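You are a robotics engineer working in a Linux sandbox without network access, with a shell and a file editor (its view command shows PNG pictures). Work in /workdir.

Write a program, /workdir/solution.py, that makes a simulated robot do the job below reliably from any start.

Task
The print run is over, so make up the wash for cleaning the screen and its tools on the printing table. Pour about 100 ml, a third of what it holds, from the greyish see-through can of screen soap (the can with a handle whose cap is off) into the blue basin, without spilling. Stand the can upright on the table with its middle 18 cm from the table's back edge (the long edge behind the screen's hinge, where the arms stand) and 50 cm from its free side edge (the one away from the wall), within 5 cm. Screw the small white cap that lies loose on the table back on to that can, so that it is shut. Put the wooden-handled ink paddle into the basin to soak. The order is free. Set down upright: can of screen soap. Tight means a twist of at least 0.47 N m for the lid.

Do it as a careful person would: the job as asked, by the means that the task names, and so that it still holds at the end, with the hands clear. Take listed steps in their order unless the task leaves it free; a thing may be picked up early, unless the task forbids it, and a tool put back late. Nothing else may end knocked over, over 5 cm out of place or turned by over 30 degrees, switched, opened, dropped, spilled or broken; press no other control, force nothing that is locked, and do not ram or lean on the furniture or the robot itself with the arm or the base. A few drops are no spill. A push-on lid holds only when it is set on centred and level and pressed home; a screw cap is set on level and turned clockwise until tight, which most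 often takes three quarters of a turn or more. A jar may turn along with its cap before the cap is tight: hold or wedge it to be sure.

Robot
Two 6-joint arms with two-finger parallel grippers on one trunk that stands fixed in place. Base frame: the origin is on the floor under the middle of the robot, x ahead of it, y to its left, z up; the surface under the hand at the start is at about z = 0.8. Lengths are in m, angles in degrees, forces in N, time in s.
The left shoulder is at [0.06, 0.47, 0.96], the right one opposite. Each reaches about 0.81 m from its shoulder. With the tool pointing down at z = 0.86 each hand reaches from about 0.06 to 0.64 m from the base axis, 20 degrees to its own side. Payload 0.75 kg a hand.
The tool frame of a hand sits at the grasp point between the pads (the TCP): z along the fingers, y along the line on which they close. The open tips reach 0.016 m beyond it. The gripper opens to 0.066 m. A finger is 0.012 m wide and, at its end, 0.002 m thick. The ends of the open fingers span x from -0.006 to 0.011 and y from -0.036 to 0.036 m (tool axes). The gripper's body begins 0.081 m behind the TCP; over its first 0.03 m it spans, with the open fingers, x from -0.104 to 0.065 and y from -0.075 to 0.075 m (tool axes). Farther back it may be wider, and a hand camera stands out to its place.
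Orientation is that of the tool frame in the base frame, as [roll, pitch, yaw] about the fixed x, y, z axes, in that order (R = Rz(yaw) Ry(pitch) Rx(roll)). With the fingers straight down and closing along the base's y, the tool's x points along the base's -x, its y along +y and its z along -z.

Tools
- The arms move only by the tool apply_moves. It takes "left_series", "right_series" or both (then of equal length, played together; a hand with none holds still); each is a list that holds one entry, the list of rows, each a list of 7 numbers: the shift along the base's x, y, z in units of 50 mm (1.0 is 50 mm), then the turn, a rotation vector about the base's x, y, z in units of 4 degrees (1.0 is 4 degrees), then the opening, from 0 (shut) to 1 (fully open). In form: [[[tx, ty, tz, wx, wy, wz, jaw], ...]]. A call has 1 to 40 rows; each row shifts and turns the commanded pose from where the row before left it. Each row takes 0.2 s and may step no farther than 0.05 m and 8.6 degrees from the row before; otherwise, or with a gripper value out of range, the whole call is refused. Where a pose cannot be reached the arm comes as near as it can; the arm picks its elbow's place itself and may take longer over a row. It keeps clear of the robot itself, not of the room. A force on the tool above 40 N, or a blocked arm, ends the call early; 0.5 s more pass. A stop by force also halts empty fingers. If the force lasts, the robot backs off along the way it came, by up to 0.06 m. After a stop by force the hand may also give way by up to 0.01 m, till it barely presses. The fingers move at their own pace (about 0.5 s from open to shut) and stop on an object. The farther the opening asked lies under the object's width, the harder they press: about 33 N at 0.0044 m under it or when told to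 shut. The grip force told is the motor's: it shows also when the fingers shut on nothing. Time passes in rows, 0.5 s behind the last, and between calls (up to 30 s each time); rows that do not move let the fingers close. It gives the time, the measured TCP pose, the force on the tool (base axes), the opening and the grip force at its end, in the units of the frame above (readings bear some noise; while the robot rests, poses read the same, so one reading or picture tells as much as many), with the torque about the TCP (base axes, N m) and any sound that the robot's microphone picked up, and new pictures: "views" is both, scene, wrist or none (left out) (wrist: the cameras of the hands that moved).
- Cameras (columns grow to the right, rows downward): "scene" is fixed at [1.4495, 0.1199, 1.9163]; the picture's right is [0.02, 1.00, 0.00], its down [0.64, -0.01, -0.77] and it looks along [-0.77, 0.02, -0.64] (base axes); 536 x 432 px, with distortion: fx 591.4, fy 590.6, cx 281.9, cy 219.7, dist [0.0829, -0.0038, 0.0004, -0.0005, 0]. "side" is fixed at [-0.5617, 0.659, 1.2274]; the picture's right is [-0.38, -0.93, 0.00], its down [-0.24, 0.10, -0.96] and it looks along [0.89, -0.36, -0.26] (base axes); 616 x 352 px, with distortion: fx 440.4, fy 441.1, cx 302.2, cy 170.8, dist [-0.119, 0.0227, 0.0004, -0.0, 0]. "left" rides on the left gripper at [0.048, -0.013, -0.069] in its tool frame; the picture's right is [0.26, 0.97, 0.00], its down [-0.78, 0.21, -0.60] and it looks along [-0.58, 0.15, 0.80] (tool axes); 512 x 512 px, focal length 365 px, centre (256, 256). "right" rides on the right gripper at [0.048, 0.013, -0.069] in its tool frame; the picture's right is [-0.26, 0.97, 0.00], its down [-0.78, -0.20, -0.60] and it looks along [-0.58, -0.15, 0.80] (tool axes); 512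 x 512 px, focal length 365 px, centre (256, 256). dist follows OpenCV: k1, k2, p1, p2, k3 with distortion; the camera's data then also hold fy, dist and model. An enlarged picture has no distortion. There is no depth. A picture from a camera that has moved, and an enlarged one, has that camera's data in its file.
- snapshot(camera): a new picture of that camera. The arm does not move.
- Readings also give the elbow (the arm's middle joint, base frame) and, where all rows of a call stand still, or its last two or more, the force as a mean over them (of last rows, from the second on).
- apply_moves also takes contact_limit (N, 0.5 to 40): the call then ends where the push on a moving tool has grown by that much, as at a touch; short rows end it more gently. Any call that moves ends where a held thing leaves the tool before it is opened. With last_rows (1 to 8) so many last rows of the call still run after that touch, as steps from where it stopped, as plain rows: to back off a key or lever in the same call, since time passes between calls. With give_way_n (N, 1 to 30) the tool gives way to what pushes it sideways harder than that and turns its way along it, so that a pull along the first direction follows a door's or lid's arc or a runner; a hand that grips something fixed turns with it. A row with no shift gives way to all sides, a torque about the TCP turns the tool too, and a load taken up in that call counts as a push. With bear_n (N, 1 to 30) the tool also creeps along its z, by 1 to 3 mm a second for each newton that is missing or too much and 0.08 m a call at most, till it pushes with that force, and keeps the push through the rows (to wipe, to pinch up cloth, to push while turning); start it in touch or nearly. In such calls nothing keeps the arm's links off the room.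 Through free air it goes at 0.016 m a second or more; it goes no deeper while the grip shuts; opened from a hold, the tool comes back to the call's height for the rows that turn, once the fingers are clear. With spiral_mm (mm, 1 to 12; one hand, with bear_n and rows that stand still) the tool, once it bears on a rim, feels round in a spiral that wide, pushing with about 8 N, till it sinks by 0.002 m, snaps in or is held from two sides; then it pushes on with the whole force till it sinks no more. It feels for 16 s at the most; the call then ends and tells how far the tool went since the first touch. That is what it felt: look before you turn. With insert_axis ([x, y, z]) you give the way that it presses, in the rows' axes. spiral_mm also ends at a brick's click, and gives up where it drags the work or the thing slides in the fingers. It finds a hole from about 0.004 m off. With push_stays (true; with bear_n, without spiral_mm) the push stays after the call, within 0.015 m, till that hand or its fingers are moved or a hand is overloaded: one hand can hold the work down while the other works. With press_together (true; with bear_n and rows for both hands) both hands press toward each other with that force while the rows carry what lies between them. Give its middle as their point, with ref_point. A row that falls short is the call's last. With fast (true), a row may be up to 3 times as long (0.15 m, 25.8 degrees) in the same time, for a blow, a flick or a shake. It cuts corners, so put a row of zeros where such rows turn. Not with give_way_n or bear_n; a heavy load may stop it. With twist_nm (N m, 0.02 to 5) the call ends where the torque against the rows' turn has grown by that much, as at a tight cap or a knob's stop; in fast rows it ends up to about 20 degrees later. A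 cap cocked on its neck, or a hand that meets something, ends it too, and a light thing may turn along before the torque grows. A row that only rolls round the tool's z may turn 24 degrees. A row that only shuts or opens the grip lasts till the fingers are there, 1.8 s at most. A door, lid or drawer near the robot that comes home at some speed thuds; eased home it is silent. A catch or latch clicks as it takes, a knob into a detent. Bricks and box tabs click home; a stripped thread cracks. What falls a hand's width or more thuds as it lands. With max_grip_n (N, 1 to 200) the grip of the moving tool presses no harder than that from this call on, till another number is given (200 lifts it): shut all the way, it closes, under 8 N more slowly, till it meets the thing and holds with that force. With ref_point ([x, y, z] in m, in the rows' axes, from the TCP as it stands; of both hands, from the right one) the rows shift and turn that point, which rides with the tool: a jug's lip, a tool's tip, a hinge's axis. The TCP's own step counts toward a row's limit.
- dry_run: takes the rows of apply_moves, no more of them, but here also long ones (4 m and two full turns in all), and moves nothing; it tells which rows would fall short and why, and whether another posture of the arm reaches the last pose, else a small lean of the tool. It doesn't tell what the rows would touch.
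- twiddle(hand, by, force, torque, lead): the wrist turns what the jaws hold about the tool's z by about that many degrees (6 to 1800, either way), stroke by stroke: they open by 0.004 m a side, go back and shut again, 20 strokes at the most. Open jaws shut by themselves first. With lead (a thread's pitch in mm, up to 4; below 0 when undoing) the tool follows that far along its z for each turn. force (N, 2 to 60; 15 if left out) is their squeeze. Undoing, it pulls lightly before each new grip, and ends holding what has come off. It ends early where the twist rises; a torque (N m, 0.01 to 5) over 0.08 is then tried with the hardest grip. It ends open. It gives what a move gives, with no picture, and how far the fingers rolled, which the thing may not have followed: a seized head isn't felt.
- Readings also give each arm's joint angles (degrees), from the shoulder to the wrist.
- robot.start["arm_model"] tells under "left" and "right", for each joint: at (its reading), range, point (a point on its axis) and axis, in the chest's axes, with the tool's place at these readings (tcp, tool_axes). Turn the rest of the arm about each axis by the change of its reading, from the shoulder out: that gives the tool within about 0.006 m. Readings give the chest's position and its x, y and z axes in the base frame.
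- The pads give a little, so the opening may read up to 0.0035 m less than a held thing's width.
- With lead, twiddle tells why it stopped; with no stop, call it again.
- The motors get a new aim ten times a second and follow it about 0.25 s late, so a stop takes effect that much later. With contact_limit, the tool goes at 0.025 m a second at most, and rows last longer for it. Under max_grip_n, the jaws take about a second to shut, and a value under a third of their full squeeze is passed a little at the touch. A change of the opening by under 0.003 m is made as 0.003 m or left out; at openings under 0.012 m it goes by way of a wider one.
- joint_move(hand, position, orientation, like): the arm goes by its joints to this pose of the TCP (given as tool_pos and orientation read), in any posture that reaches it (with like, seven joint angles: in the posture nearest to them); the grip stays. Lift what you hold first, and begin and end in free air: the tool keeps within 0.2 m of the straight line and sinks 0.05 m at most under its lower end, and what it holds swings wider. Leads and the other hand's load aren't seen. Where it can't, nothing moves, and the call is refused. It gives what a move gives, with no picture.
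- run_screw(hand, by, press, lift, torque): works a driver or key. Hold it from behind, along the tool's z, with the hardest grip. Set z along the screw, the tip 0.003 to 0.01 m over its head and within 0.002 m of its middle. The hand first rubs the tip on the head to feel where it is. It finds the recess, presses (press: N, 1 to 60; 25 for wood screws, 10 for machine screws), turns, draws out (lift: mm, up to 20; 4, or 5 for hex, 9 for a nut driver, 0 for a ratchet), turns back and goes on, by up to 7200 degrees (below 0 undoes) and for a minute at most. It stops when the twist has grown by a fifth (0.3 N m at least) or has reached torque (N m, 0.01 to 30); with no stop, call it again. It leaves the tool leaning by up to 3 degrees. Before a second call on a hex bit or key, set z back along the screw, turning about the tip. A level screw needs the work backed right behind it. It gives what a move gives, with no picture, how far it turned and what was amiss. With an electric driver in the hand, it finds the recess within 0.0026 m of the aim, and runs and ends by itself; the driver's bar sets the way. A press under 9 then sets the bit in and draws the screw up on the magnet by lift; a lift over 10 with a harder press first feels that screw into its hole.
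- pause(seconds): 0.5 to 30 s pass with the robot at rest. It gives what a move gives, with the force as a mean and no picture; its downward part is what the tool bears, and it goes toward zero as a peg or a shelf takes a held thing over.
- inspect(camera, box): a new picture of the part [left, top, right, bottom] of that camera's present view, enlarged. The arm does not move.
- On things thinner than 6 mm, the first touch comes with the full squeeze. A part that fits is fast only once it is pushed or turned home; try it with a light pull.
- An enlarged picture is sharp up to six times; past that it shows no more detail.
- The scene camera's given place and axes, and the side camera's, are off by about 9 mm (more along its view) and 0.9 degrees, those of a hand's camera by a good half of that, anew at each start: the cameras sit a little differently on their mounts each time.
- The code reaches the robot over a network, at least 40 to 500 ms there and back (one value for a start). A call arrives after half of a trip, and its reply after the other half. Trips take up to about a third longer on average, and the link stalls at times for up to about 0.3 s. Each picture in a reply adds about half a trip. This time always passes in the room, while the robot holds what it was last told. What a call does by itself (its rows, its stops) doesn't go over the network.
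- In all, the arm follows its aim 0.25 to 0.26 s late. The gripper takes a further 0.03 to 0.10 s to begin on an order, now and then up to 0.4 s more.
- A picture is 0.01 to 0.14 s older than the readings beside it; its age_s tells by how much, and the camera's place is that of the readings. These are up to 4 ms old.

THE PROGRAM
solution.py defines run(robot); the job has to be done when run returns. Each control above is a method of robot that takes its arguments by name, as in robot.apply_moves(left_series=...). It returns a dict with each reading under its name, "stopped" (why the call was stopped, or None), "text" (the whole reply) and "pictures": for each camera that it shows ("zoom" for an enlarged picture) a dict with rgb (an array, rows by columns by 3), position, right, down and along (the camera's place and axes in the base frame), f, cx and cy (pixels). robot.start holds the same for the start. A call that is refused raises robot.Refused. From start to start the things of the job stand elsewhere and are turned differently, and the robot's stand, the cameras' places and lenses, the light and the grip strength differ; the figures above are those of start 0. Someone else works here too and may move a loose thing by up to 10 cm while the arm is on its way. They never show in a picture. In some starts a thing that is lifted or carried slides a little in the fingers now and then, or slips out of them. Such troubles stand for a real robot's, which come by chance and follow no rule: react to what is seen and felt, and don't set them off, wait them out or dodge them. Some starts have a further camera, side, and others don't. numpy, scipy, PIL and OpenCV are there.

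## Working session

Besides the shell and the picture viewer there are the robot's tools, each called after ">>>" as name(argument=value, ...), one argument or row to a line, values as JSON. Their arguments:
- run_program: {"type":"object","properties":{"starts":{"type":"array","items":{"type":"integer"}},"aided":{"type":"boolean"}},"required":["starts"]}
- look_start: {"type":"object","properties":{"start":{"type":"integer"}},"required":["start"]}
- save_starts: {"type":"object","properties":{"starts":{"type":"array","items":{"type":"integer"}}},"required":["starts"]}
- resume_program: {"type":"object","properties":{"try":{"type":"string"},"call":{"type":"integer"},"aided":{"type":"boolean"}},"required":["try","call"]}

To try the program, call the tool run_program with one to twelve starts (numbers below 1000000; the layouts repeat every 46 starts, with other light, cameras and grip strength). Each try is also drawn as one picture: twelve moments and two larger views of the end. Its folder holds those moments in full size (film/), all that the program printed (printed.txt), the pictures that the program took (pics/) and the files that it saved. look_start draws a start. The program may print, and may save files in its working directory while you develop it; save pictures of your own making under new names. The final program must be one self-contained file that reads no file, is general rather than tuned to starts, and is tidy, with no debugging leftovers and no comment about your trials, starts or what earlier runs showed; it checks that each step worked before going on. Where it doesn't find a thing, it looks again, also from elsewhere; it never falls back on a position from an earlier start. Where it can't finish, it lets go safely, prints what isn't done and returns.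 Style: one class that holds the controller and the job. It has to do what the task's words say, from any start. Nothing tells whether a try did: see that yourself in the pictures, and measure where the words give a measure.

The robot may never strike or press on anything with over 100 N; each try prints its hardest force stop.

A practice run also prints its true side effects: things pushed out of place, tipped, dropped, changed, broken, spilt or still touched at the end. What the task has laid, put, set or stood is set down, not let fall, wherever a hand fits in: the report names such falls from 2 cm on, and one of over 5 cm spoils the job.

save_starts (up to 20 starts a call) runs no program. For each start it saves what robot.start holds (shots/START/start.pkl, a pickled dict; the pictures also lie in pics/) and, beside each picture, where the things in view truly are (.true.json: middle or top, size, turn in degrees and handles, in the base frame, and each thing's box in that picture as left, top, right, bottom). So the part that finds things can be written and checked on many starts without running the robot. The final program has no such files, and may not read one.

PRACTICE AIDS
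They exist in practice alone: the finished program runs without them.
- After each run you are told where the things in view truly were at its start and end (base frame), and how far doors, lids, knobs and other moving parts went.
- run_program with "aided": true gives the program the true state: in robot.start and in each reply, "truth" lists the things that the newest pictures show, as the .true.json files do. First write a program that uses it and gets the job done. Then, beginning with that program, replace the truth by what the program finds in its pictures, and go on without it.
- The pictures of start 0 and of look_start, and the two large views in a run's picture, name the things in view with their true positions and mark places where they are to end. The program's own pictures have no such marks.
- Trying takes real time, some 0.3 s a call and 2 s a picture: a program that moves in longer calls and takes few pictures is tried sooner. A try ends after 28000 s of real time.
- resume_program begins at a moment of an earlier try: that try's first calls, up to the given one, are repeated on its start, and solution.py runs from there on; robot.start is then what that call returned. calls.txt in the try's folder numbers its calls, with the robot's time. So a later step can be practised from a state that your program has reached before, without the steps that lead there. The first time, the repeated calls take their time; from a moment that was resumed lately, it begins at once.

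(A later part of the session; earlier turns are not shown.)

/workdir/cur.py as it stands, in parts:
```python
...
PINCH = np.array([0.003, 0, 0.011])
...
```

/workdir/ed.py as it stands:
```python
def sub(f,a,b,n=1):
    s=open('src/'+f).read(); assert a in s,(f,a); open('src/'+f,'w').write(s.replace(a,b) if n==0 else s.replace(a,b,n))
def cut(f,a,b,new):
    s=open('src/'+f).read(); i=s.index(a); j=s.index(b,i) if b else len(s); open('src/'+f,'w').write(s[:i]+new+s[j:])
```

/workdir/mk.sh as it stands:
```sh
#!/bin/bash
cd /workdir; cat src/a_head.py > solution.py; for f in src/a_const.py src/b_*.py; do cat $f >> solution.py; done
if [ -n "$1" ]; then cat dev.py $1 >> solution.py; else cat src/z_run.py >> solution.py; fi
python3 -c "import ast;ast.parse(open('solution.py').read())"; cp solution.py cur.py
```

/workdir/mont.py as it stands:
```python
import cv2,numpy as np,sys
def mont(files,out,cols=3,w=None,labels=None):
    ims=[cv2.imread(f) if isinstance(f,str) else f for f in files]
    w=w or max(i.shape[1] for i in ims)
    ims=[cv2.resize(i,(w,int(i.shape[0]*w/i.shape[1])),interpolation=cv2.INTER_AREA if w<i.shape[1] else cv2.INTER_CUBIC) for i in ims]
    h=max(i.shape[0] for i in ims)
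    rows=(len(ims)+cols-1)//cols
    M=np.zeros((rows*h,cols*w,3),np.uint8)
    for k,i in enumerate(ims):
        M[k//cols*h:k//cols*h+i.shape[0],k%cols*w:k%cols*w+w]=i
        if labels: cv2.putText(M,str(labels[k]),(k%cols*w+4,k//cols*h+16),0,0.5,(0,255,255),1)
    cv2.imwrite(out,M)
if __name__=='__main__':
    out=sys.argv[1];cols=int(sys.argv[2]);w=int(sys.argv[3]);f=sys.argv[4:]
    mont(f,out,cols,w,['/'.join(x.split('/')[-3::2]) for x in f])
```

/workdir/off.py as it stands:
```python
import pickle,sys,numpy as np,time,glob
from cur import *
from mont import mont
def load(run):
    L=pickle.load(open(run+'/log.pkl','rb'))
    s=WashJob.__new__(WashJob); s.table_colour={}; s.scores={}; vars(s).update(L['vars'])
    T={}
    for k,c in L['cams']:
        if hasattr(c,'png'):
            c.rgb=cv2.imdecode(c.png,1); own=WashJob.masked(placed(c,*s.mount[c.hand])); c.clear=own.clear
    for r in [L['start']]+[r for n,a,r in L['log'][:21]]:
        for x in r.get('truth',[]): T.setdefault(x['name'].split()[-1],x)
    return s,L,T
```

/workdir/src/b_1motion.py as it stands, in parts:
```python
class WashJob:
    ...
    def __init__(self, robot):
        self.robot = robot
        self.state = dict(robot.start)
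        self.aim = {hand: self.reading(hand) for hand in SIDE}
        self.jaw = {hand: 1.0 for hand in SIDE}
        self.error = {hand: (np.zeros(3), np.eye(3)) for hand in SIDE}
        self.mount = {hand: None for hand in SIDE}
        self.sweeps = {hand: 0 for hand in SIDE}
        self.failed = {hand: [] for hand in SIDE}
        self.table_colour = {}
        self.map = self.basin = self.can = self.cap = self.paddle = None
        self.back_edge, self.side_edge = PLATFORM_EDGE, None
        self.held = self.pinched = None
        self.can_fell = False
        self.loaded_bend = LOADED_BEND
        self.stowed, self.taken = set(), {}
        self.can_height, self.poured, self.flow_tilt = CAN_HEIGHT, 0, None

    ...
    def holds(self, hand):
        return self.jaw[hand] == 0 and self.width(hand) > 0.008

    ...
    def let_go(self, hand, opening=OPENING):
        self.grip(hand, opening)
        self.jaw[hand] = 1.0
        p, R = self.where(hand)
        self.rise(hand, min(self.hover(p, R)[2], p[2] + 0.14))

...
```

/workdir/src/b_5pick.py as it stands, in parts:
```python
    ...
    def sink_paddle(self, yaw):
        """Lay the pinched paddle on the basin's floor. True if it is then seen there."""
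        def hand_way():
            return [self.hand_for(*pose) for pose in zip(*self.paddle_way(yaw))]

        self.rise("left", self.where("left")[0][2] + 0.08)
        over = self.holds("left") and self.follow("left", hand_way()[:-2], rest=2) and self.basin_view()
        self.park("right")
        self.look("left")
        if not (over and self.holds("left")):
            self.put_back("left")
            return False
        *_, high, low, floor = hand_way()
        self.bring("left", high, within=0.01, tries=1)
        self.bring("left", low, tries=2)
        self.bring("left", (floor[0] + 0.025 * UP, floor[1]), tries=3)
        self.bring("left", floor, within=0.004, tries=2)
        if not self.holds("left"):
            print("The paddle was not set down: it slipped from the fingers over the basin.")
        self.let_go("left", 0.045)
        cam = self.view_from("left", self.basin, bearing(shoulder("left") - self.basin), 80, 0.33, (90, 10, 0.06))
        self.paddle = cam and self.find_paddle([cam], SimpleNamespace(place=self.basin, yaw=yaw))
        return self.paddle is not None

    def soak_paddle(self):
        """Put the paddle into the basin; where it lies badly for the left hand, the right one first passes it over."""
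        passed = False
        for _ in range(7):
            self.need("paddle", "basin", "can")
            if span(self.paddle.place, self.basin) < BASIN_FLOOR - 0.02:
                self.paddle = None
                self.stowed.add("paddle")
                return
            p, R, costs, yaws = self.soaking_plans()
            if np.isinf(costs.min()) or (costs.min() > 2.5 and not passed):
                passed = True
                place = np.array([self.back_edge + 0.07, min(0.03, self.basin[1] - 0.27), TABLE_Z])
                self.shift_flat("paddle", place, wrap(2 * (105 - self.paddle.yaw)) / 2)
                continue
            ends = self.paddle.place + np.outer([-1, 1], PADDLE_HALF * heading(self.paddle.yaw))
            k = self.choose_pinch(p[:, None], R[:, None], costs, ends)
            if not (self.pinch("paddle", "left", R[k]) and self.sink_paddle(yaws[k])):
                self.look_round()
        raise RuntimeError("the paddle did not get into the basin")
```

View /workdir/v/a.png

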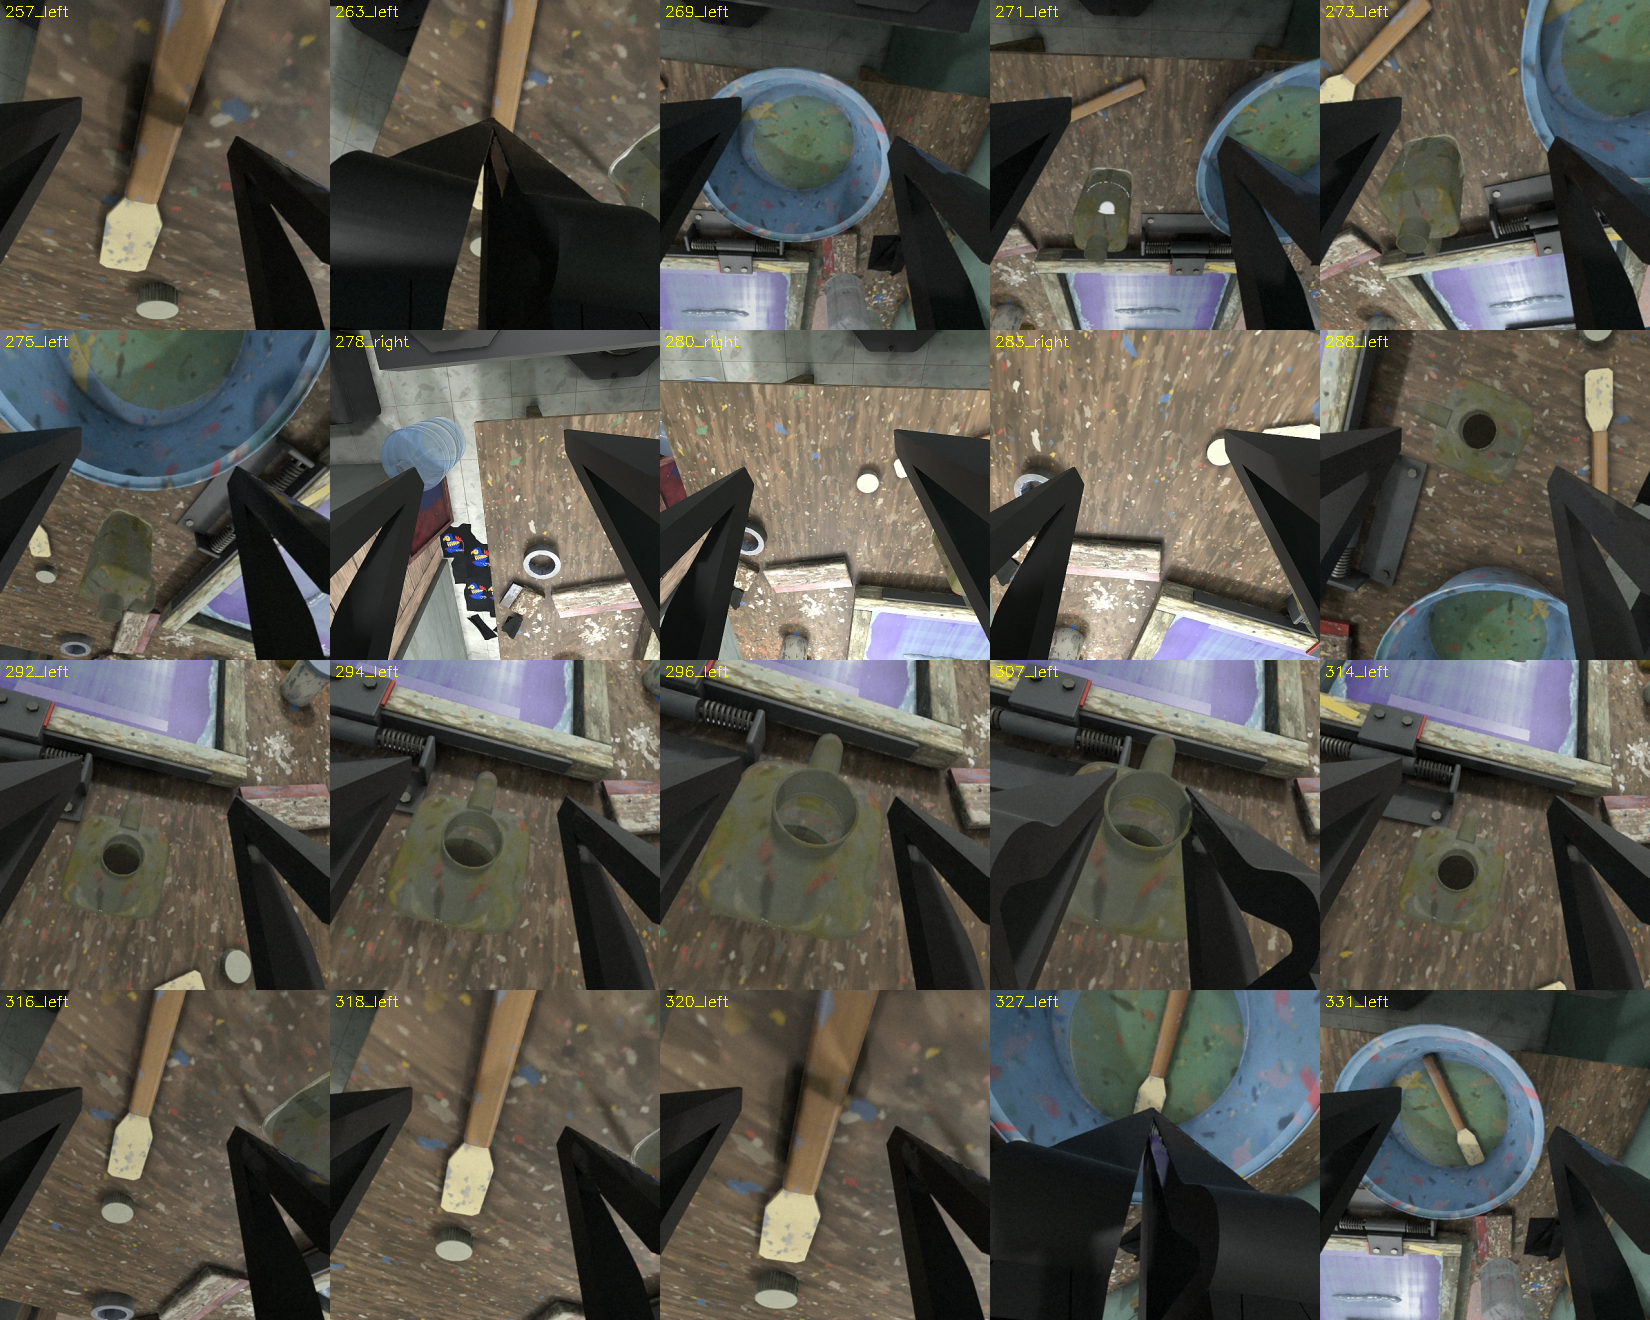

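```bash
cd /workdir && cat > q63.py <<'EOF'
from off import *
import re
ims=[];lab=[]
for run in sorted(glob.glob('runs/042_*')+glob.glob('runs/041_*'))+['runs/032_start1018']:
    txt=open(run+'/notes.txt').read()
    L=pickle.load(open(run+'/log.pkl','rb')); C=dict(L['cams'])
    for m in re.finditer(r'\[(\d+) \d+\] PINCH paddle True left p \[(.*?)\] lag \[(.*?)\]',txt):
        k=int(m[1]); ws=[]
        for n,a,r in L['log'][k-1:k+13]:
            if 'left_series' in a: ws.append('%.1f'%(r['left_gripper_width']*1e3))
        print(run[-7:],k,m[2],'|',m[3],'|',' '.join(ws))
        nxt=[kk for kk in sorted(C) if kk>k and C[kk].hand=='left'][0]
        ims.append(cv2.cvtColor(cv2.imdecode(C[nxt].png,1),cv2.COLOR_RGB2BGR)[60:400,100:440]); lab.append(run[-7:]+':%d'%nxt)
    del L,C
mont(ims,'v/a.png',7,260,lab)
EOF
python3 q63.py
```

```text
t138046 138 0.3252 0.0209 0.8194 | -1.3  3.8  3.1 | 18.7 18.7 18.7 18.7 18.7 18.7 18.7 19.0 19.0 44.9
t144349 178 0.3206 0.018  0.8163 | -0.2  3.2  2.9 | 18.9 18.9 18.9 18.9 18.9 18.9 18.9 18.9 18.9 44.7
t150652 138  0.3541 -0.0355  0.8221 | -2.1  2.3 -3.  | 18.9 18.9 18.9 18.9 18.9 18.9 18.9 18.9 19.2 18.9
t156955 213 0.3838 0.0259 0.8185 | -2.3  2.1  0.8 | 18.9 18.9 18.9 18.9 18.9 18.9 18.9 18.9 18.9 18.9
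t163258 140 0.3276 0.079  0.8189 | -3.7  2.9  2.4 | 18.9 18.9 18.9 18.9 18.9 18.9 18.9 18.9
t169561 214 0.3868 0.0527 0.8186 | -4.7  4.  -0.2 | 18.8 18.8 18.8 18.8 18.8 18.8 18.8 18.8 18.8 18.8
t175864 141  0.345  -0.0588  0.8205 | -2.4  4.9 -2.1 | 18.9 18.9 18.9 18.9 18.9 18.9 18.9 18.9 18.9 44.9
t182167 102  0.3085 -0.0313  0.82   | -0.1  2.9 -0.4 | 19.0 19.0 19.0 19.0 19.0 19.0 19.0 19.0 44.8 65.7
t188470 141 0.3304 0.0268 0.8172 | -4.8  2.5 -0.2 | 18.8 18.8 18.8 18.8 18.8 18.8 18.8 18.8 18.8 44.8
t194773 237  0.4015 -0.0475  0.8211 | -3.4  7.3 -6.  | 18.7 18.7 18.7 18.7 18.7 18.7 18.7 16.0 15.6 12.9
t201076 165 0.2946 0.1021 0.8188 | -0.3  2.2  4.3 | 18.6 18.6 18.6 18.6 18.6 18.6 18.6 18.6 18.6 18.6
t207379 104 0.3228 0.0496 0.818  | -2.4  3.6  2.3 | 18.9 18.9 18.9 18.9 18.9 18.9 18.9 19.2 45.1 65.9
t213682 223 0.3473 0.01   0.8195 | -3.8  6.7  0.5 | 18.7 18.7 18.7 18.7 18.7 18.7 18.7 18.7 18.7 18.7
t219985 118 0.3133 0.0251 0.8173 | -3.   6.1 -7.6 | 18.8 18.8 18.8 18.8 18.8 18.8 18.8 19.2 45.0 65.9
t226288 168 0.3319 0.0487 0.8191 | -0.8  1.2 12.5 | 18.7 18.7 18.7 18.7 18.7 0.0 44.9 65.8 65.8
t232591 120 0.3293 0.0288 0.8164 | -3.   3.7 -1.6 | 18.9 18.9 18.9 18.9 18.9 18.9 18.9 18.9 18.9 44.8
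t238894 134  0.3048 -0.0095  0.8178 | -1.9  2.3 -0.3 | 18.9 18.9 18.9 18.9 18.9 18.9 18.9 18.9 18.9 44.9
t245197 163  0.344  -0.0166  0.821  | -4.8  4.5 -0.5 | 18.9 18.9 18.9 18.9 18.9 18.9 18.9 18.9 44.8 65.9
t251500 140 0.3323 0.0763 0.8175 | -0.8  2.8  1.8 | 18.8 18.8 18.8 18.8 18.8 18.8 18.8 18.8 44.9 65.7
t257803 152 0.3021 0.0196 0.8195 | -0.8  5.3 -2.5 | 18.7 18.7 18.7 18.7 18.7 18.7 18.7 18.7 18.7 44.9
t264106 214 0.3782 0.0579 0.8196 | -3.1  5.2 -2.8 | 18.7 18.7 18.7 18.7 18.7 18.7 18.7 18.7 18.7 18.7
t270409 277 0.3897 0.018  0.821  | -0.3  2.9 -2.3 | 19.0 19.0 19.0 19.0 18.6 18.6 18.6 18.6 18.6 18.6
t276712 150 0.3098 0.0299 0.818  | -1.1  4.   0.7 | 18.7 18.7 18.7 18.7 18.7 18.7 18.7 18.7 18.7 44.7
t283015 165 0.3158 0.0864 0.8163 | -2.1  3.9 -1.8 | 18.9 18.9 18.9 18.9 18.9 18.9 18.9 18.9 44.8 65.9
art1018 212 0.3924 0.0109 0.8203 | -2.6  4.6 -3.6 | 18.9 18.9 18.9 0.0 65.7 65.7 65.7 65.7 65.7 65.7
```

View /workdir/v/a.png

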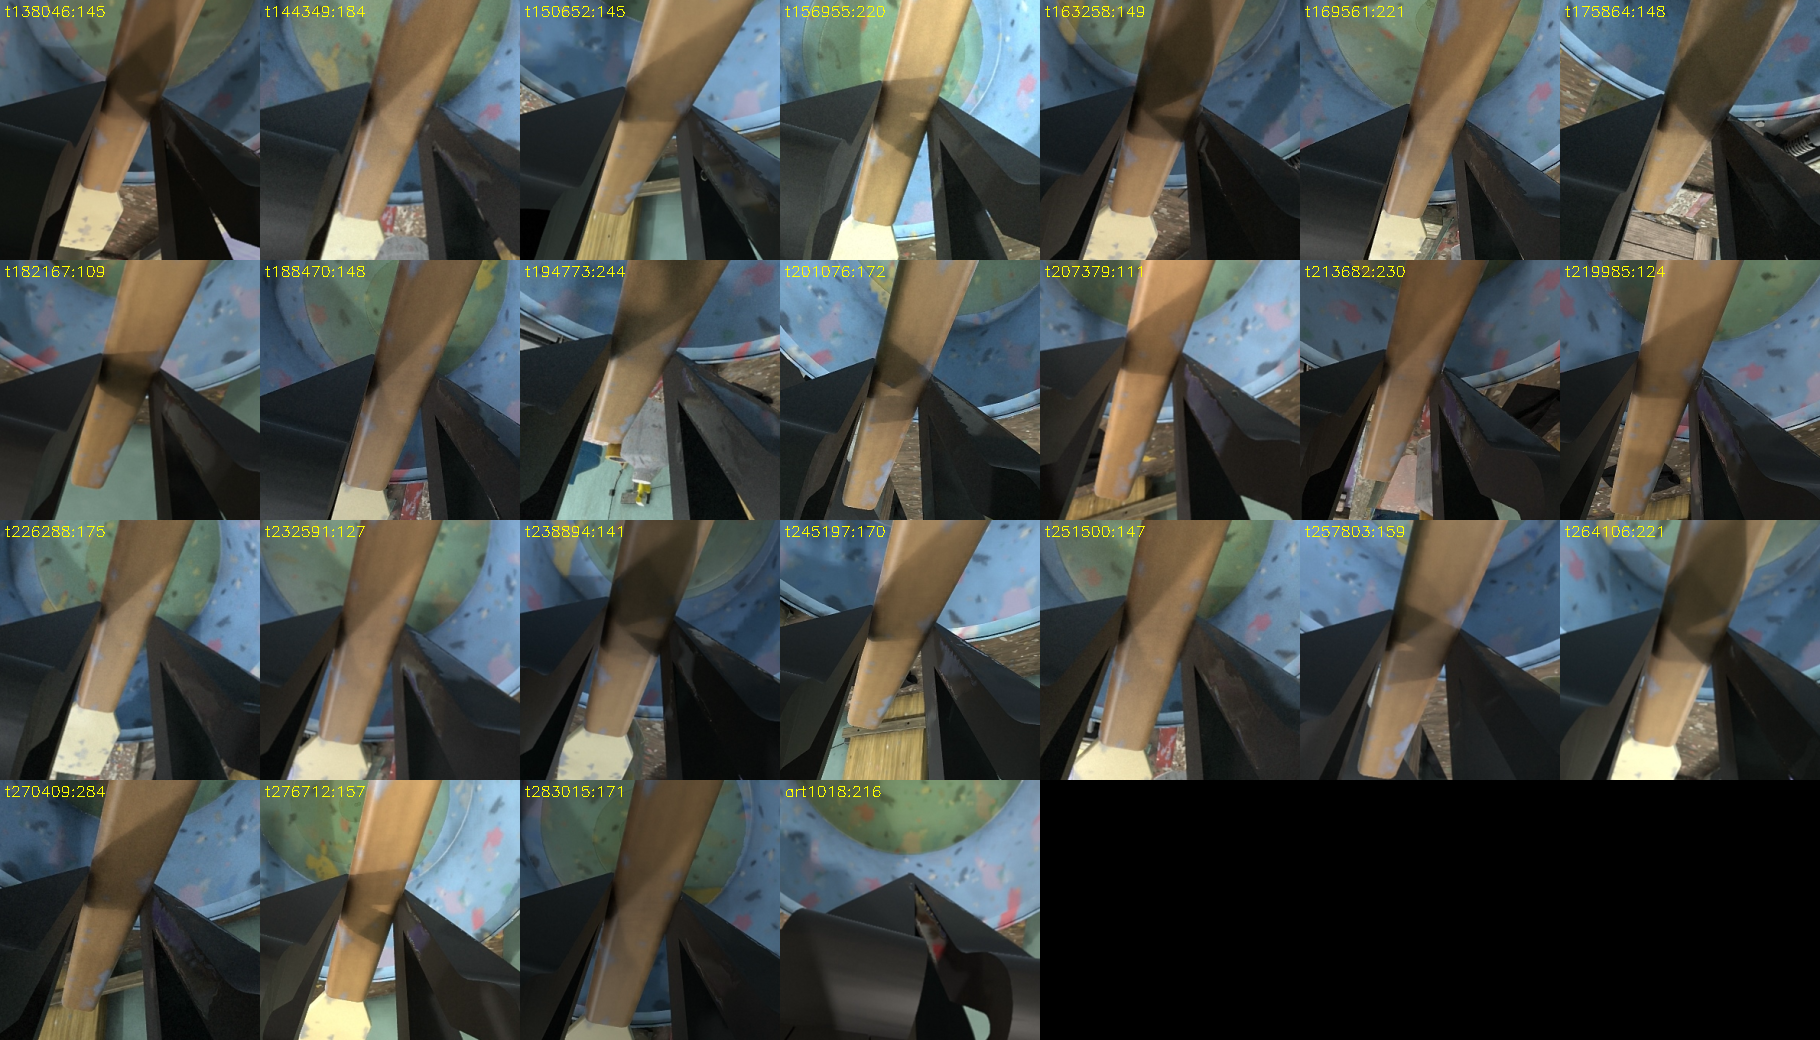

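```bash
cd /workdir && cat > /tmp/p.py <<'EOF'
from ed import *
sub('b_5pick.py','''        if not self.holds("left"):
            print("The paddle was not set down: it slipped from the fingers over the basin.")
        self.let_go("left", 0.045)
''','''        self.paddle_laid = self.holds("left")
        self.let_go("left", 0.045)
''')
sub('b_5pick.py','''                self.paddle = None
                self.stowed.add("paddle")
''','''                if not self.paddle_laid:
                    print("The paddle is in the basin, but it fell from the fingers and was not set down.")
                self.paddle = None
                self.stowed.add("paddle")
''')
sub('b_1motion.py','''        self.can_fell = False
''','''        self.can_fell = self.paddle_laid = False
''')
EOF
PYTHONPATH=. python3 /tmp/p.py; grep -n '.\{121,\}' src/*.py; ./mk.sh; diff solution.py runs/043_start308227/solution.py; grep -n '#' solution.py | cut -c1-140; md5sum solution.py
```

```text
416c416
<         self.can_fell = self.paddle_laid = False
---
>         self.can_fell = False
1447c1447,1448
<         self.paddle_laid = self.holds("left")
---
>         if not self.holds("left"):
>             print("The paddle was not set down: it slipped from the fingers over the basin.")
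1459,1460d1459
<                 if not self.paddle_laid:
<                     print("The paddle is in the basin, but it fell from the fingers and was not set down.")
19:# The arm: link lengths, the upper arm's built-in bend, and the joint ranges that are used.
24:# The angles of the elbow, without and with load, and of the wrist down to which an arm moves with ease.
27:# The hand in tool axes: the fingertips' corners, and the point between the pads that holds flat things.
31:# Points on the outside of the open hand: fingers; body, the bracket on its back and wrist.
40:# The table's height, the front of the arms' platform, and the depth of the strip that is free for the job.
42:# Places from which the left hand looks over the table (x, y, z, heading, lean); the right one mirrors them.
47:# The sizes of the things, and their widths where they are gripped.
53:# The can, its handle on the x side: points just inside it, along its handle, and on its body's outline.
62:# Round edges as they show: weight, depth under the top, radius of the bright and of the dark side, least contrast.
66:# Grips on the can's neck, all closing along a level line: lean, roll, height of the TCP. The last is for pouring.
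69:# The height at which the can is carried, the arm's sag under it, and the length of a pinch's straight approach.
71:# What one more move of the can costs in a plan.
74:# The can's place, from the corner of the table's back edge and free side edge.
76:# Millilitres: to pour, to the square metre of the pool's radius, and to the degree of the can's tilt.
78:# Twists in N m: where the cap begins to bind, where it counts as tight, and where turning ends.
82:# ---- geometry ----
135:# ---- the arms ----
180:# ---- pictures ----
421:    # ---- moving ----
639:    # ---- locating the hand cameras ----
820:    # ---- finding the things ----
978:    # ---- moving the can ----
1162:    # ---- pouring ----
1293:    # ---- the flat things: cap and paddle ----
1476:    # ---- capping ----
1637:    # ---- the whole job ----
197836301f4fa84862ecb7ea53ba2289  solution.py
```

>>> run_program(
  starts=[364954,371257,377560,383863,390166,396469,402772,409075,415378,421681,427984,434287],
)

```text
start 364954: the program ran to its end; ended at 702 s after 410 calls; force stops 0; side effects: none; picture: runs/044_start364954/film.png
truly, at the start (base frame, m): can of screen soap middle [0.529, -0.02, 0.881], turned 87.0 degrees; blue basin middle [0.437, 0.334, 0.856], turned 90.0 degrees; back strip of the printing table top [0.395, 0.18, 0.8], turned 90.0 degrees; ink paddle middle [0.346, -0.039, 0.806], turned 97.0 degrees; lid middle [0.42, -0.06, 0.808], turned 90.0 degrees
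truly, at the end (base frame, m): can of screen soap middle [0.458, 0.09, 0.881], turned 69.0 degrees; blue basin middle [0.438, 0.331, 0.856], turned 90.0 degrees; back strip of the printing table top [0.395, 0.18, 0.8], turned 90.0 degrees; ink paddle middle [0.435, 0.331, 0.81], turned 103.0 degrees
Done: pour the soap.
Done: soak the paddle.
Done: screw the cap on.
Done: stand the can in its place.

start 371257: the program ran to its end; ended at 585 s after 296 calls; force stops 0; side effects: none; picture: runs/044_start371257/film.png
truly, at the start (base frame, m): can of screen soap middle [0.433, 0.079, 0.881], turned 76.0 degrees; blue basin middle [0.422, 0.338, 0.856], turned -170.0 degrees; back strip of the printing table top [0.395, 0.13, 0.8], turned 90.0 degrees; ink paddle middle [0.306, -0.025, 0.806], turned 105.0 degrees; lid middle [0.42, -0.11, 0.808], turned 90.0 degrees
truly, at the end (base frame, m): can of screen soap middle [0.449, 0.044, 0.881], turned 94.0 degrees; blue basin middle [0.419, 0.325, 0.856], turned -172.0 degrees; ink paddle middle [0.416, 0.325, 0.812], turned 91.0 degrees; roll of grey tape middle [0.572, -0.35, 0.812], turned 90.0 degrees
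Done: pour the soap.
Done: soak the paddle.
Done: screw the cap on.
Done: stand the can in its place.

start 377560: the program ran to its end; ended at 685 s after 382 calls; force stops 0; side effects: none; picture: runs/044_start377560/film.png
truly, at the start (base frame, m): can of screen soap middle [0.504, 0.011, 0.881], turned 86.0 degrees; blue basin middle [0.433, 0.397, 0.856], turned 178.0 degrees; back strip of the printing table top [0.395, 0.23, 0.8], turned 90.0 degrees; ink paddle middle [0.336, 0.012, 0.806], turned 105.0 degrees; lid middle [0.42, -0.01, 0.808], turned 90.0 degrees
truly, at the end (base frame, m): can of screen soap middle [0.442, 0.135, 0.881], turned 51.0 degrees; blue basin middle [0.433, 0.399, 0.856], turned 178.0 degrees; back strip of the printing table top [0.395, 0.23, 0.8], turned 90.0 degrees; ink paddle middle [0.432, 0.399, 0.81], turned -106.0 degrees; lid middle [0.433, 0.123, 0.959], turned 119.0 degrees
Done: pour the soap.
Done: soak the paddle.
Done: screw the cap on.
Done: stand the can in its place.

start 383863: the program ran to its end; ended at 770 s after 408 calls; force stops 0; side effects: none; picture: runs/044_start383863/film.png
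truly, at the start (base frame, m): can of screen soap middle [0.524, -0.089, 0.881], turned -106.0 degrees; blue basin middle [0.412, 0.343, 0.856], turned -85.0 degrees; back strip of the printing table top [0.395, 0.18, 0.8], turned 90.0 degrees; ink paddle middle [0.314, 0.035, 0.806], turned -91.0 degrees; lid middle [0.42, -0.06, 0.808], turned 90.0 degrees
truly, at the end (base frame, m): can of screen soap middle [0.463, 0.097, 0.881], turned 83.0 degrees; blue basin middle [0.411, 0.343, 0.856], turned -85.0 degrees; back strip of the printing table top [0.395, 0.18, 0.8], turned 90.0 degrees; ink paddle middle [0.412, 0.338, 0.811], turned -1.0 degrees; lid middle [0.462, 0.082, 0.959], turned 56.0 degrees
Done: pour the soap.
Done: soak the paddle.
Done: screw the cap on.
Done: stand the can in its place.

start 390166: the program ran to its end; ended at 593 s after 345 calls; force stops 0; side effects: none; picture: runs/044_start390166/film.png
truly, at the start (base frame, m): can of screen soap middle [0.496, 0.102, 0.881], turned 130.0 degrees; blue basin middle [0.403, 0.369, 0.856], turned 94.0 degrees; back strip of the printing table top [0.395, 0.18, 0.8], turned 90.0 degrees; ink paddle middle [0.295, 0.035, 0.806], turned 89.0 degrees
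truly, at the end (base frame, m): can of screen soap middle [0.453, 0.093, 0.881], turned 96.0 degrees; blue basin middle [0.413, 0.37, 0.856], turned 95.0 degrees; back strip of the printing table top [0.395, 0.18, 0.8], turned 90.0 degrees; ink paddle middle [0.413, 0.369, 0.811], turned 2.0 degrees; lid middle [0.455, 0.078, 0.959], turned 61.0 degrees
Done: pour the soap.
Done: soak the paddle.
Done: screw the cap on.
Done: stand the can in its place.

start 396469: the program ran to its end; ended at 535 s after 312 calls; force stops 0; side effects: none; picture: runs/044_start396469/film.png
truly, at the start (base frame, m): can of screen soap middle [0.453, 0.066, 0.881], turned 43.0 degrees; blue basin middle [0.382, 0.412, 0.856], turned -87.0 degrees; back strip of the printing table top [0.395, 0.18, 0.8], turned 90.0 degrees; ink paddle middle [0.33, 0.05, 0.806], turned 90.0 degrees
truly, at the end (base frame, m): can of screen soap middle [0.454, 0.097, 0.881], turned 75.0 degrees; blue basin middle [0.384, 0.412, 0.856], turned -87.0 degrees; back strip of the printing table top [0.395, 0.18, 0.8], turned 90.0 degrees; ink paddle middle [0.385, 0.414, 0.811], turned -1.0 degrees; lid middle [0.45, 0.083, 0.959], turned 29.0 degrees
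Done: pour the soap.
Done: soak the paddle.
Done: screw the cap on.
Done: stand the can in its place.

start 402772: the program ran to its end; ended at 515 s after 316 calls; force stops 0; side effects: none; picture: runs/044_start402772/film.png
truly, at the start (base frame, m): can of screen soap middle [0.551, 0.117, 0.881], turned -84.0 degrees; blue basin middle [0.449, 0.41, 0.856], turned 14.0 degrees; back strip of the printing table top [0.445, 0.18, 0.8], turned 90.0 degrees; ink paddle middle [0.337, 0.005, 0.806], turned 91.0 degrees; lid middle [0.47, -0.06, 0.808], turned 90.0 degrees
truly, at the end (base frame, m): can of screen soap middle [0.5, 0.071, 0.881], turned 100.0 degrees; blue basin middle [0.449, 0.41, 0.856], turned 14.0 degrees; back strip of the printing table top [0.445, 0.18, 0.8], turned 90.0 degrees; ink paddle middle [0.441, 0.408, 0.81], turned 103.0 degrees
Done: pour the soap.
Done: soak the paddle.
Done: screw the cap on.
Done: stand the can in its place.

start 409075: the program ran to its end; ended at 759 s after 390 calls; force stops 0; side effects: none; picture: runs/044_start409075/film.png
truly, at the start (base frame, m): can of screen soap middle [0.577, -0.185, 0.881], turned 41.0 degrees; blue basin middle [0.468, 0.224, 0.856], turned -77.0 degrees; back strip of the printing table top [0.445, 0.03, 0.8], turned 90.0 degrees; ink paddle middle [0.366, -0.153, 0.806], turned 96.0 degrees; lid middle [0.47, -0.21, 0.808], turned 90.0 degrees
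truly, at the end (base frame, m): can of screen soap middle [0.505, -0.058, 0.881], turned 97.0 degrees; blue basin middle [0.468, 0.224, 0.856], turned -77.0 degrees; back strip of the printing table top [0.445, 0.03, 0.8], turned 90.0 degrees; ink paddle middle [0.466, 0.227, 0.811], turned -132.0 degrees
Done: pour the soap.
Done: soak the paddle.
Done: screw the cap on.
Done: stand the can in its place.

start 415378: the program ran to its end; ended at 712 s after 396 calls; force stops 0; side effects: none; picture: runs/044_start415378/film.png
truly, at the start (base frame, m): can of screen soap middle [0.519, 0.16, 0.881], turned -102.0 degrees; blue basin middle [0.393, 0.436, 0.856], turned -171.0 degrees; back strip of the printing table top [0.395, 0.23, 0.8], turned 90.0 degrees; ink paddle middle [0.314, 0.049, 0.806], turned -71.0 degrees
truly, at the end (base frame, m): can of screen soap middle [0.441, 0.13, 0.881], turned 60.0 degrees; blue basin middle [0.392, 0.436, 0.856], turned -171.0 degrees; ink paddle middle [0.392, 0.434, 0.81], turned -4.0 degrees; lid middle [0.434, 0.117, 0.959], turned 132.0 degrees
Done: pour the soap.
Done: soak the paddle.
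Done: screw the cap on.
Done: stand the can in its place.

start 421681: the program ran to its end; ended at 738 s after 353 calls; force stops 0; side effects: none; picture: runs/044_start421681/film.png
truly, at the start (base frame, m): can of screen soap middle [0.523, 0.035, 0.881], turned -5.0 degrees; blue basin middle [0.409, 0.282, 0.856], turned -77.0 degrees; back strip of the printing table top [0.395, 0.13, 0.8], turned 90.0 degrees; ink paddle middle [0.331, -0.084, 0.806], turned 81.0 degrees; lid middle [0.42, -0.11, 0.808], turned 90.0 degrees
truly, at the end (base frame, m): can of screen soap middle [0.459, 0.044, 0.881], turned 90.0 degrees; blue basin middle [0.409, 0.282, 0.856], turned -77.0 degrees; back strip of the printing table top [0.395, 0.13, 0.8], turned 90.0 degrees; ink paddle middle [0.409, 0.282, 0.81], turned 75.0 degrees; roll of grey tape middle [0.572, -0.35, 0.812], turned 90.0 degrees
Done: pour the soap.
Done: soak the paddle.
Done: screw the cap on.
Done: stand the can in its place.

start 427984: the program ran to its end; ended at 641 s after 356 calls; force stops 0; side effects: none; picture: runs/044_start427984/film.png
truly, at the start (base frame, m): can of screen soap middle [0.466, 0.038, 0.881], turned 152.0 degrees; blue basin middle [0.418, 0.407, 0.856], turned -77.0 degrees; back strip of the printing table top [0.395, 0.18, 0.8], turned 90.0 degrees; ink paddle middle [0.322, 0.0, 0.806], turned -101.0 degrees; lid middle [0.42, -0.06, 0.808], turned 90.0 degrees
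truly, at the end (base frame, m): can of screen soap middle [0.46, 0.091, 0.881], turned 97.0 degrees; blue basin middle [0.418, 0.408, 0.856], turned -77.0 degrees; back strip of the printing table top [0.395, 0.18, 0.8], turned 90.0 degrees; ink paddle middle [0.419, 0.408, 0.81], turned 77.0 degrees
Done: pour the soap.
Done: soak the paddle.
Done: screw the cap on.
Done: stand the can in its place.

start 434287: the program ran to its end; ended at 581 s after 312 calls; force stops 0; side effects: none; picture: runs/044_start434287/film.png
truly, at the start (base frame, m): can of screen soap middle [0.483, 0.027, 0.881], turned -169.0 degrees; blue basin middle [0.43, 0.393, 0.856], turned -177.0 degrees; back strip of the printing table top [0.395, 0.13, 0.8], turned 90.0 degrees; ink paddle middle [0.32, -0.005, 0.806], turned -97.0 degrees
truly, at the end (base frame, m): can of screen soap middle [0.455, 0.042, 0.881], turned 99.0 degrees; blue basin middle [0.43, 0.393, 0.856], turned -177.0 degrees; back strip of the printing table top [0.395, 0.13, 0.8], turned 90.0 degrees; ink paddle middle [0.43, 0.393, 0.811], turned 1.0 degrees; roll of grey tape middle [0.572, -0.35, 0.812], turned 90.0 degrees
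Done: pour the soap.
Done: soak the paddle.
Done: screw the cap on.
Done: stand the can in its place.
```

```bash
cd /workdir && cat > q64.py <<'EOF'
import glob,json,cv2,numpy as np
from mont import mont
from cur import *
end={364954:(.458,.09,.395,.18),371257:(.449,.044,.395,.13),377560:(.442,.135,.395,.23),383863:(.463,.097,.395,.18),390166:(.453,.093,.395,.18),396469:(.454,.097,.395,.18),402772:(.5,.071,.445,.18),409075:(.505,-.058,.445,.03),415378:(.441,.13,.395,.23),421681:(.459,.044,.395,.13),427984:(.46,.091,.395,.18),434287:(.455,.042,.395,.13)}
ims=[];lab=[];shut=[];sl=[]
for k,(x,y,sx,sy) in end.items():
    r='runs/044_start%d'%k
    ims.append(cv2.imread(r+'/film.png')[600:1000,72:568]); lab.append(str(k))
    rounds=0; sh=[]
    for f in sorted(glob.glob(r+'/pics/*_left.png')+glob.glob(r+'/pics/*_right.png')):
        j=json.load(open(f[:-3]+'json')); im=cv2.imread(f)
        if 'right.png' in f and np.linalg.norm(np.array(j['position'])-[.23,-.36,1.23])<.06: rounds+=1
        u=(240,268) if 'left.png' in f else (244,272)
        if np.percentile(im[205:250,u[0]:u[1]].mean(2),70)<32: sh.append(f[-13:-4]); shut.append(im); sl.append('%d %s'%(k,f.split('/')[-1][:-4]))
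    print(k,'can off by %.1f cm'%(100*np.hypot(x-sx-.055,y-sy+.1)),'sweeps',rounds,sh)
mont(ims,'v/a.png',4,480,lab)
if shut: mont(shut[:30],'v/b.png',6,260,sl[:30])
EOF
python3 q64.py; md5sum solution.py runs/044_start434287/solution.py
```

```text
364954 can off by 1.3 cm sweeps 2 []
371257 can off by 1.4 cm sweeps 1 []
377560 can off by 0.9 cm sweeps 3 ['/317_left']
383863 can off by 2.1 cm sweeps 3 ['031_right', '036_right']
390166 can off by 1.3 cm sweeps 2 ['/029_left', '/031_left', '/035_left', '/043_left', '/062_left', '/070_left', '/163_left', '283_right']
396469 can off by 1.7 cm sweeps 1 []
402772 can off by 0.9 cm sweeps 1 []
409075 can off by 1.3 cm sweeps 1 []
415378 can off by 0.9 cm sweeps 3 ['/036_left']
421681 can off by 1.7 cm sweeps 2 []
427984 can off by 1.5 cm sweeps 2 []
434287 can off by 1.3 cm sweeps 1 []
197836301f4fa84862ecb7ea53ba2289  solution.py
197836301f4fa84862ecb7ea53ba2289  runs/044_start434287/solution.py
```

View /workdir/v/a.png

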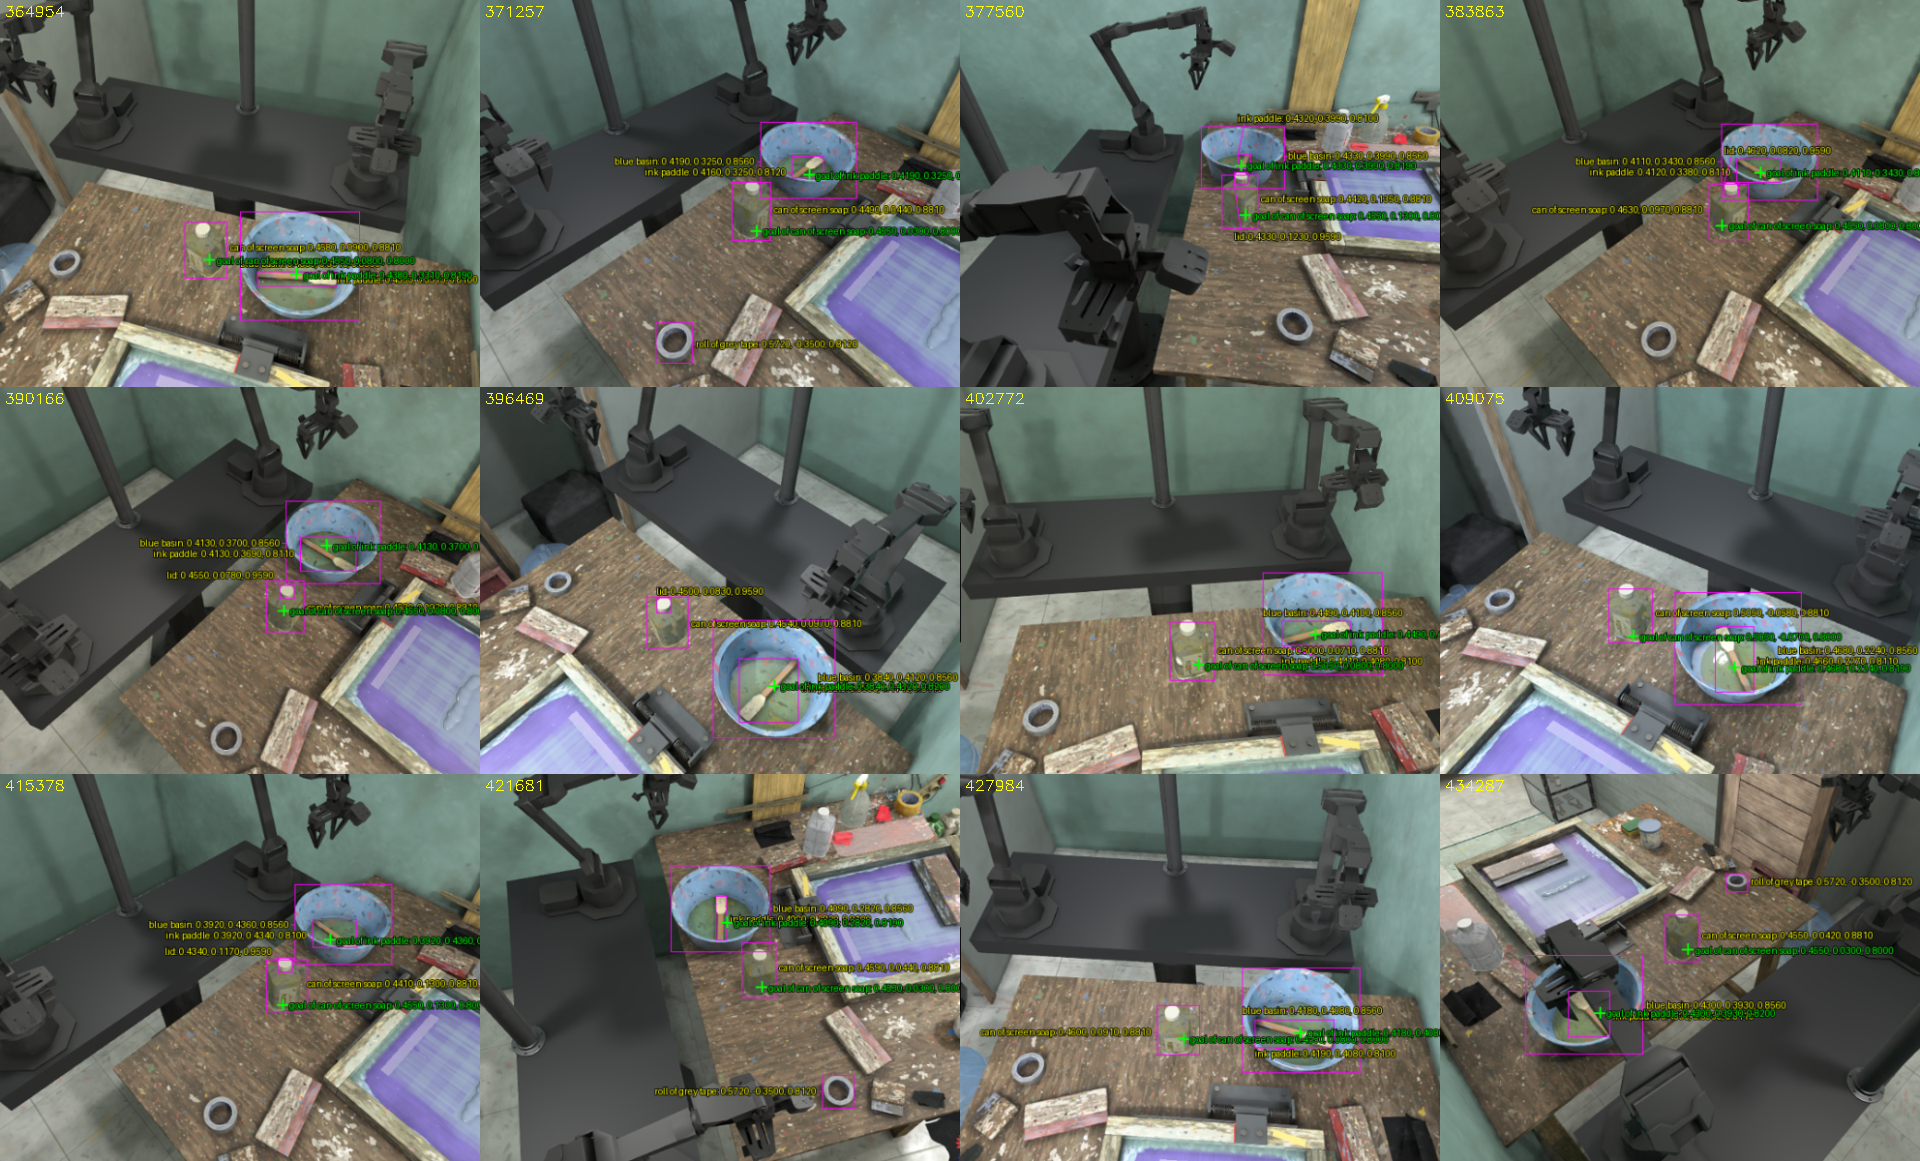

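View /workdir/v/b.png

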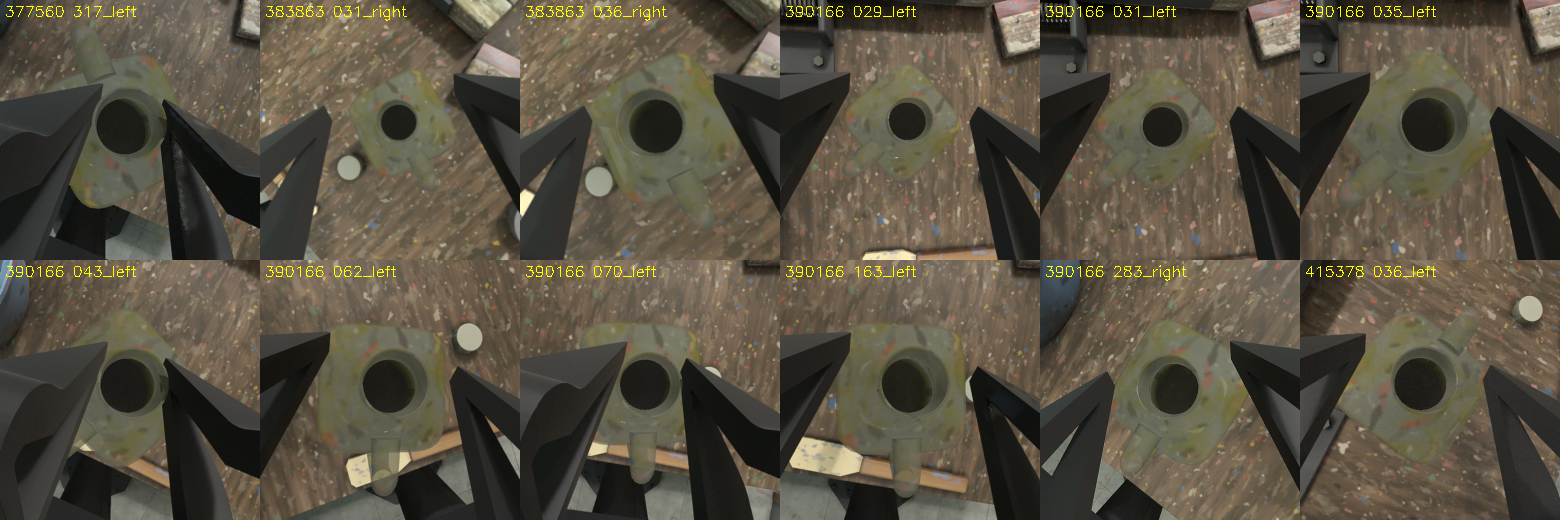

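```bash
cd /workdir && cat > q65.py <<'EOF'
import glob,json,cv2,numpy as np
from mont import mont
ims=[];lab=[]
for r in ['runs/043_start308227']+sorted(glob.glob('runs/044_*')):
    out=[]
    for f in sorted(glob.glob(r+'/pics/*_left.png')+glob.glob(r+'/pics/*_right.png')):
        im=cv2.imread(f); g=im.mean(2)
        if 'right.png' in f: g=g[:,::-1]
        a=np.percentile(g[215:235,205:232],80); b=np.percentile(g[240:275,268:292],80)
        out.append((max(a,b)/np.median(g),f))
    for v,f in sorted(out)[:4]:
        if v<.6: ims.append(cv2.imread(f)); lab.append('%s %s %.2f'%(r[-6:],f.split('/')[-1][:5],v))
mont(ims,'v/b.png',8,240,lab)
r='runs/044_start434287'
p=sorted(glob.glob(r+'/pics/*_left.png')+glob.glob(r+'/pics/*_right.png'))[-3:]
fl=sorted(glob.glob(r+'/film/*')); print(fl[-3:])
mont([cv2.imread(f) for f in p]+[cv2.resize(cv2.imread(r+'/film.png')[690:830,250:390],(512,512))],'v/a.png',4,400,[f[-13:] for f in p]+['end'])
EOF
python3 q65.py
```

```text
['runs/044_start434287/film/09_392s.png', 'runs/044_start434287/film/10_495s.png', 'runs/044_start434287/film/11_581s.png']
```

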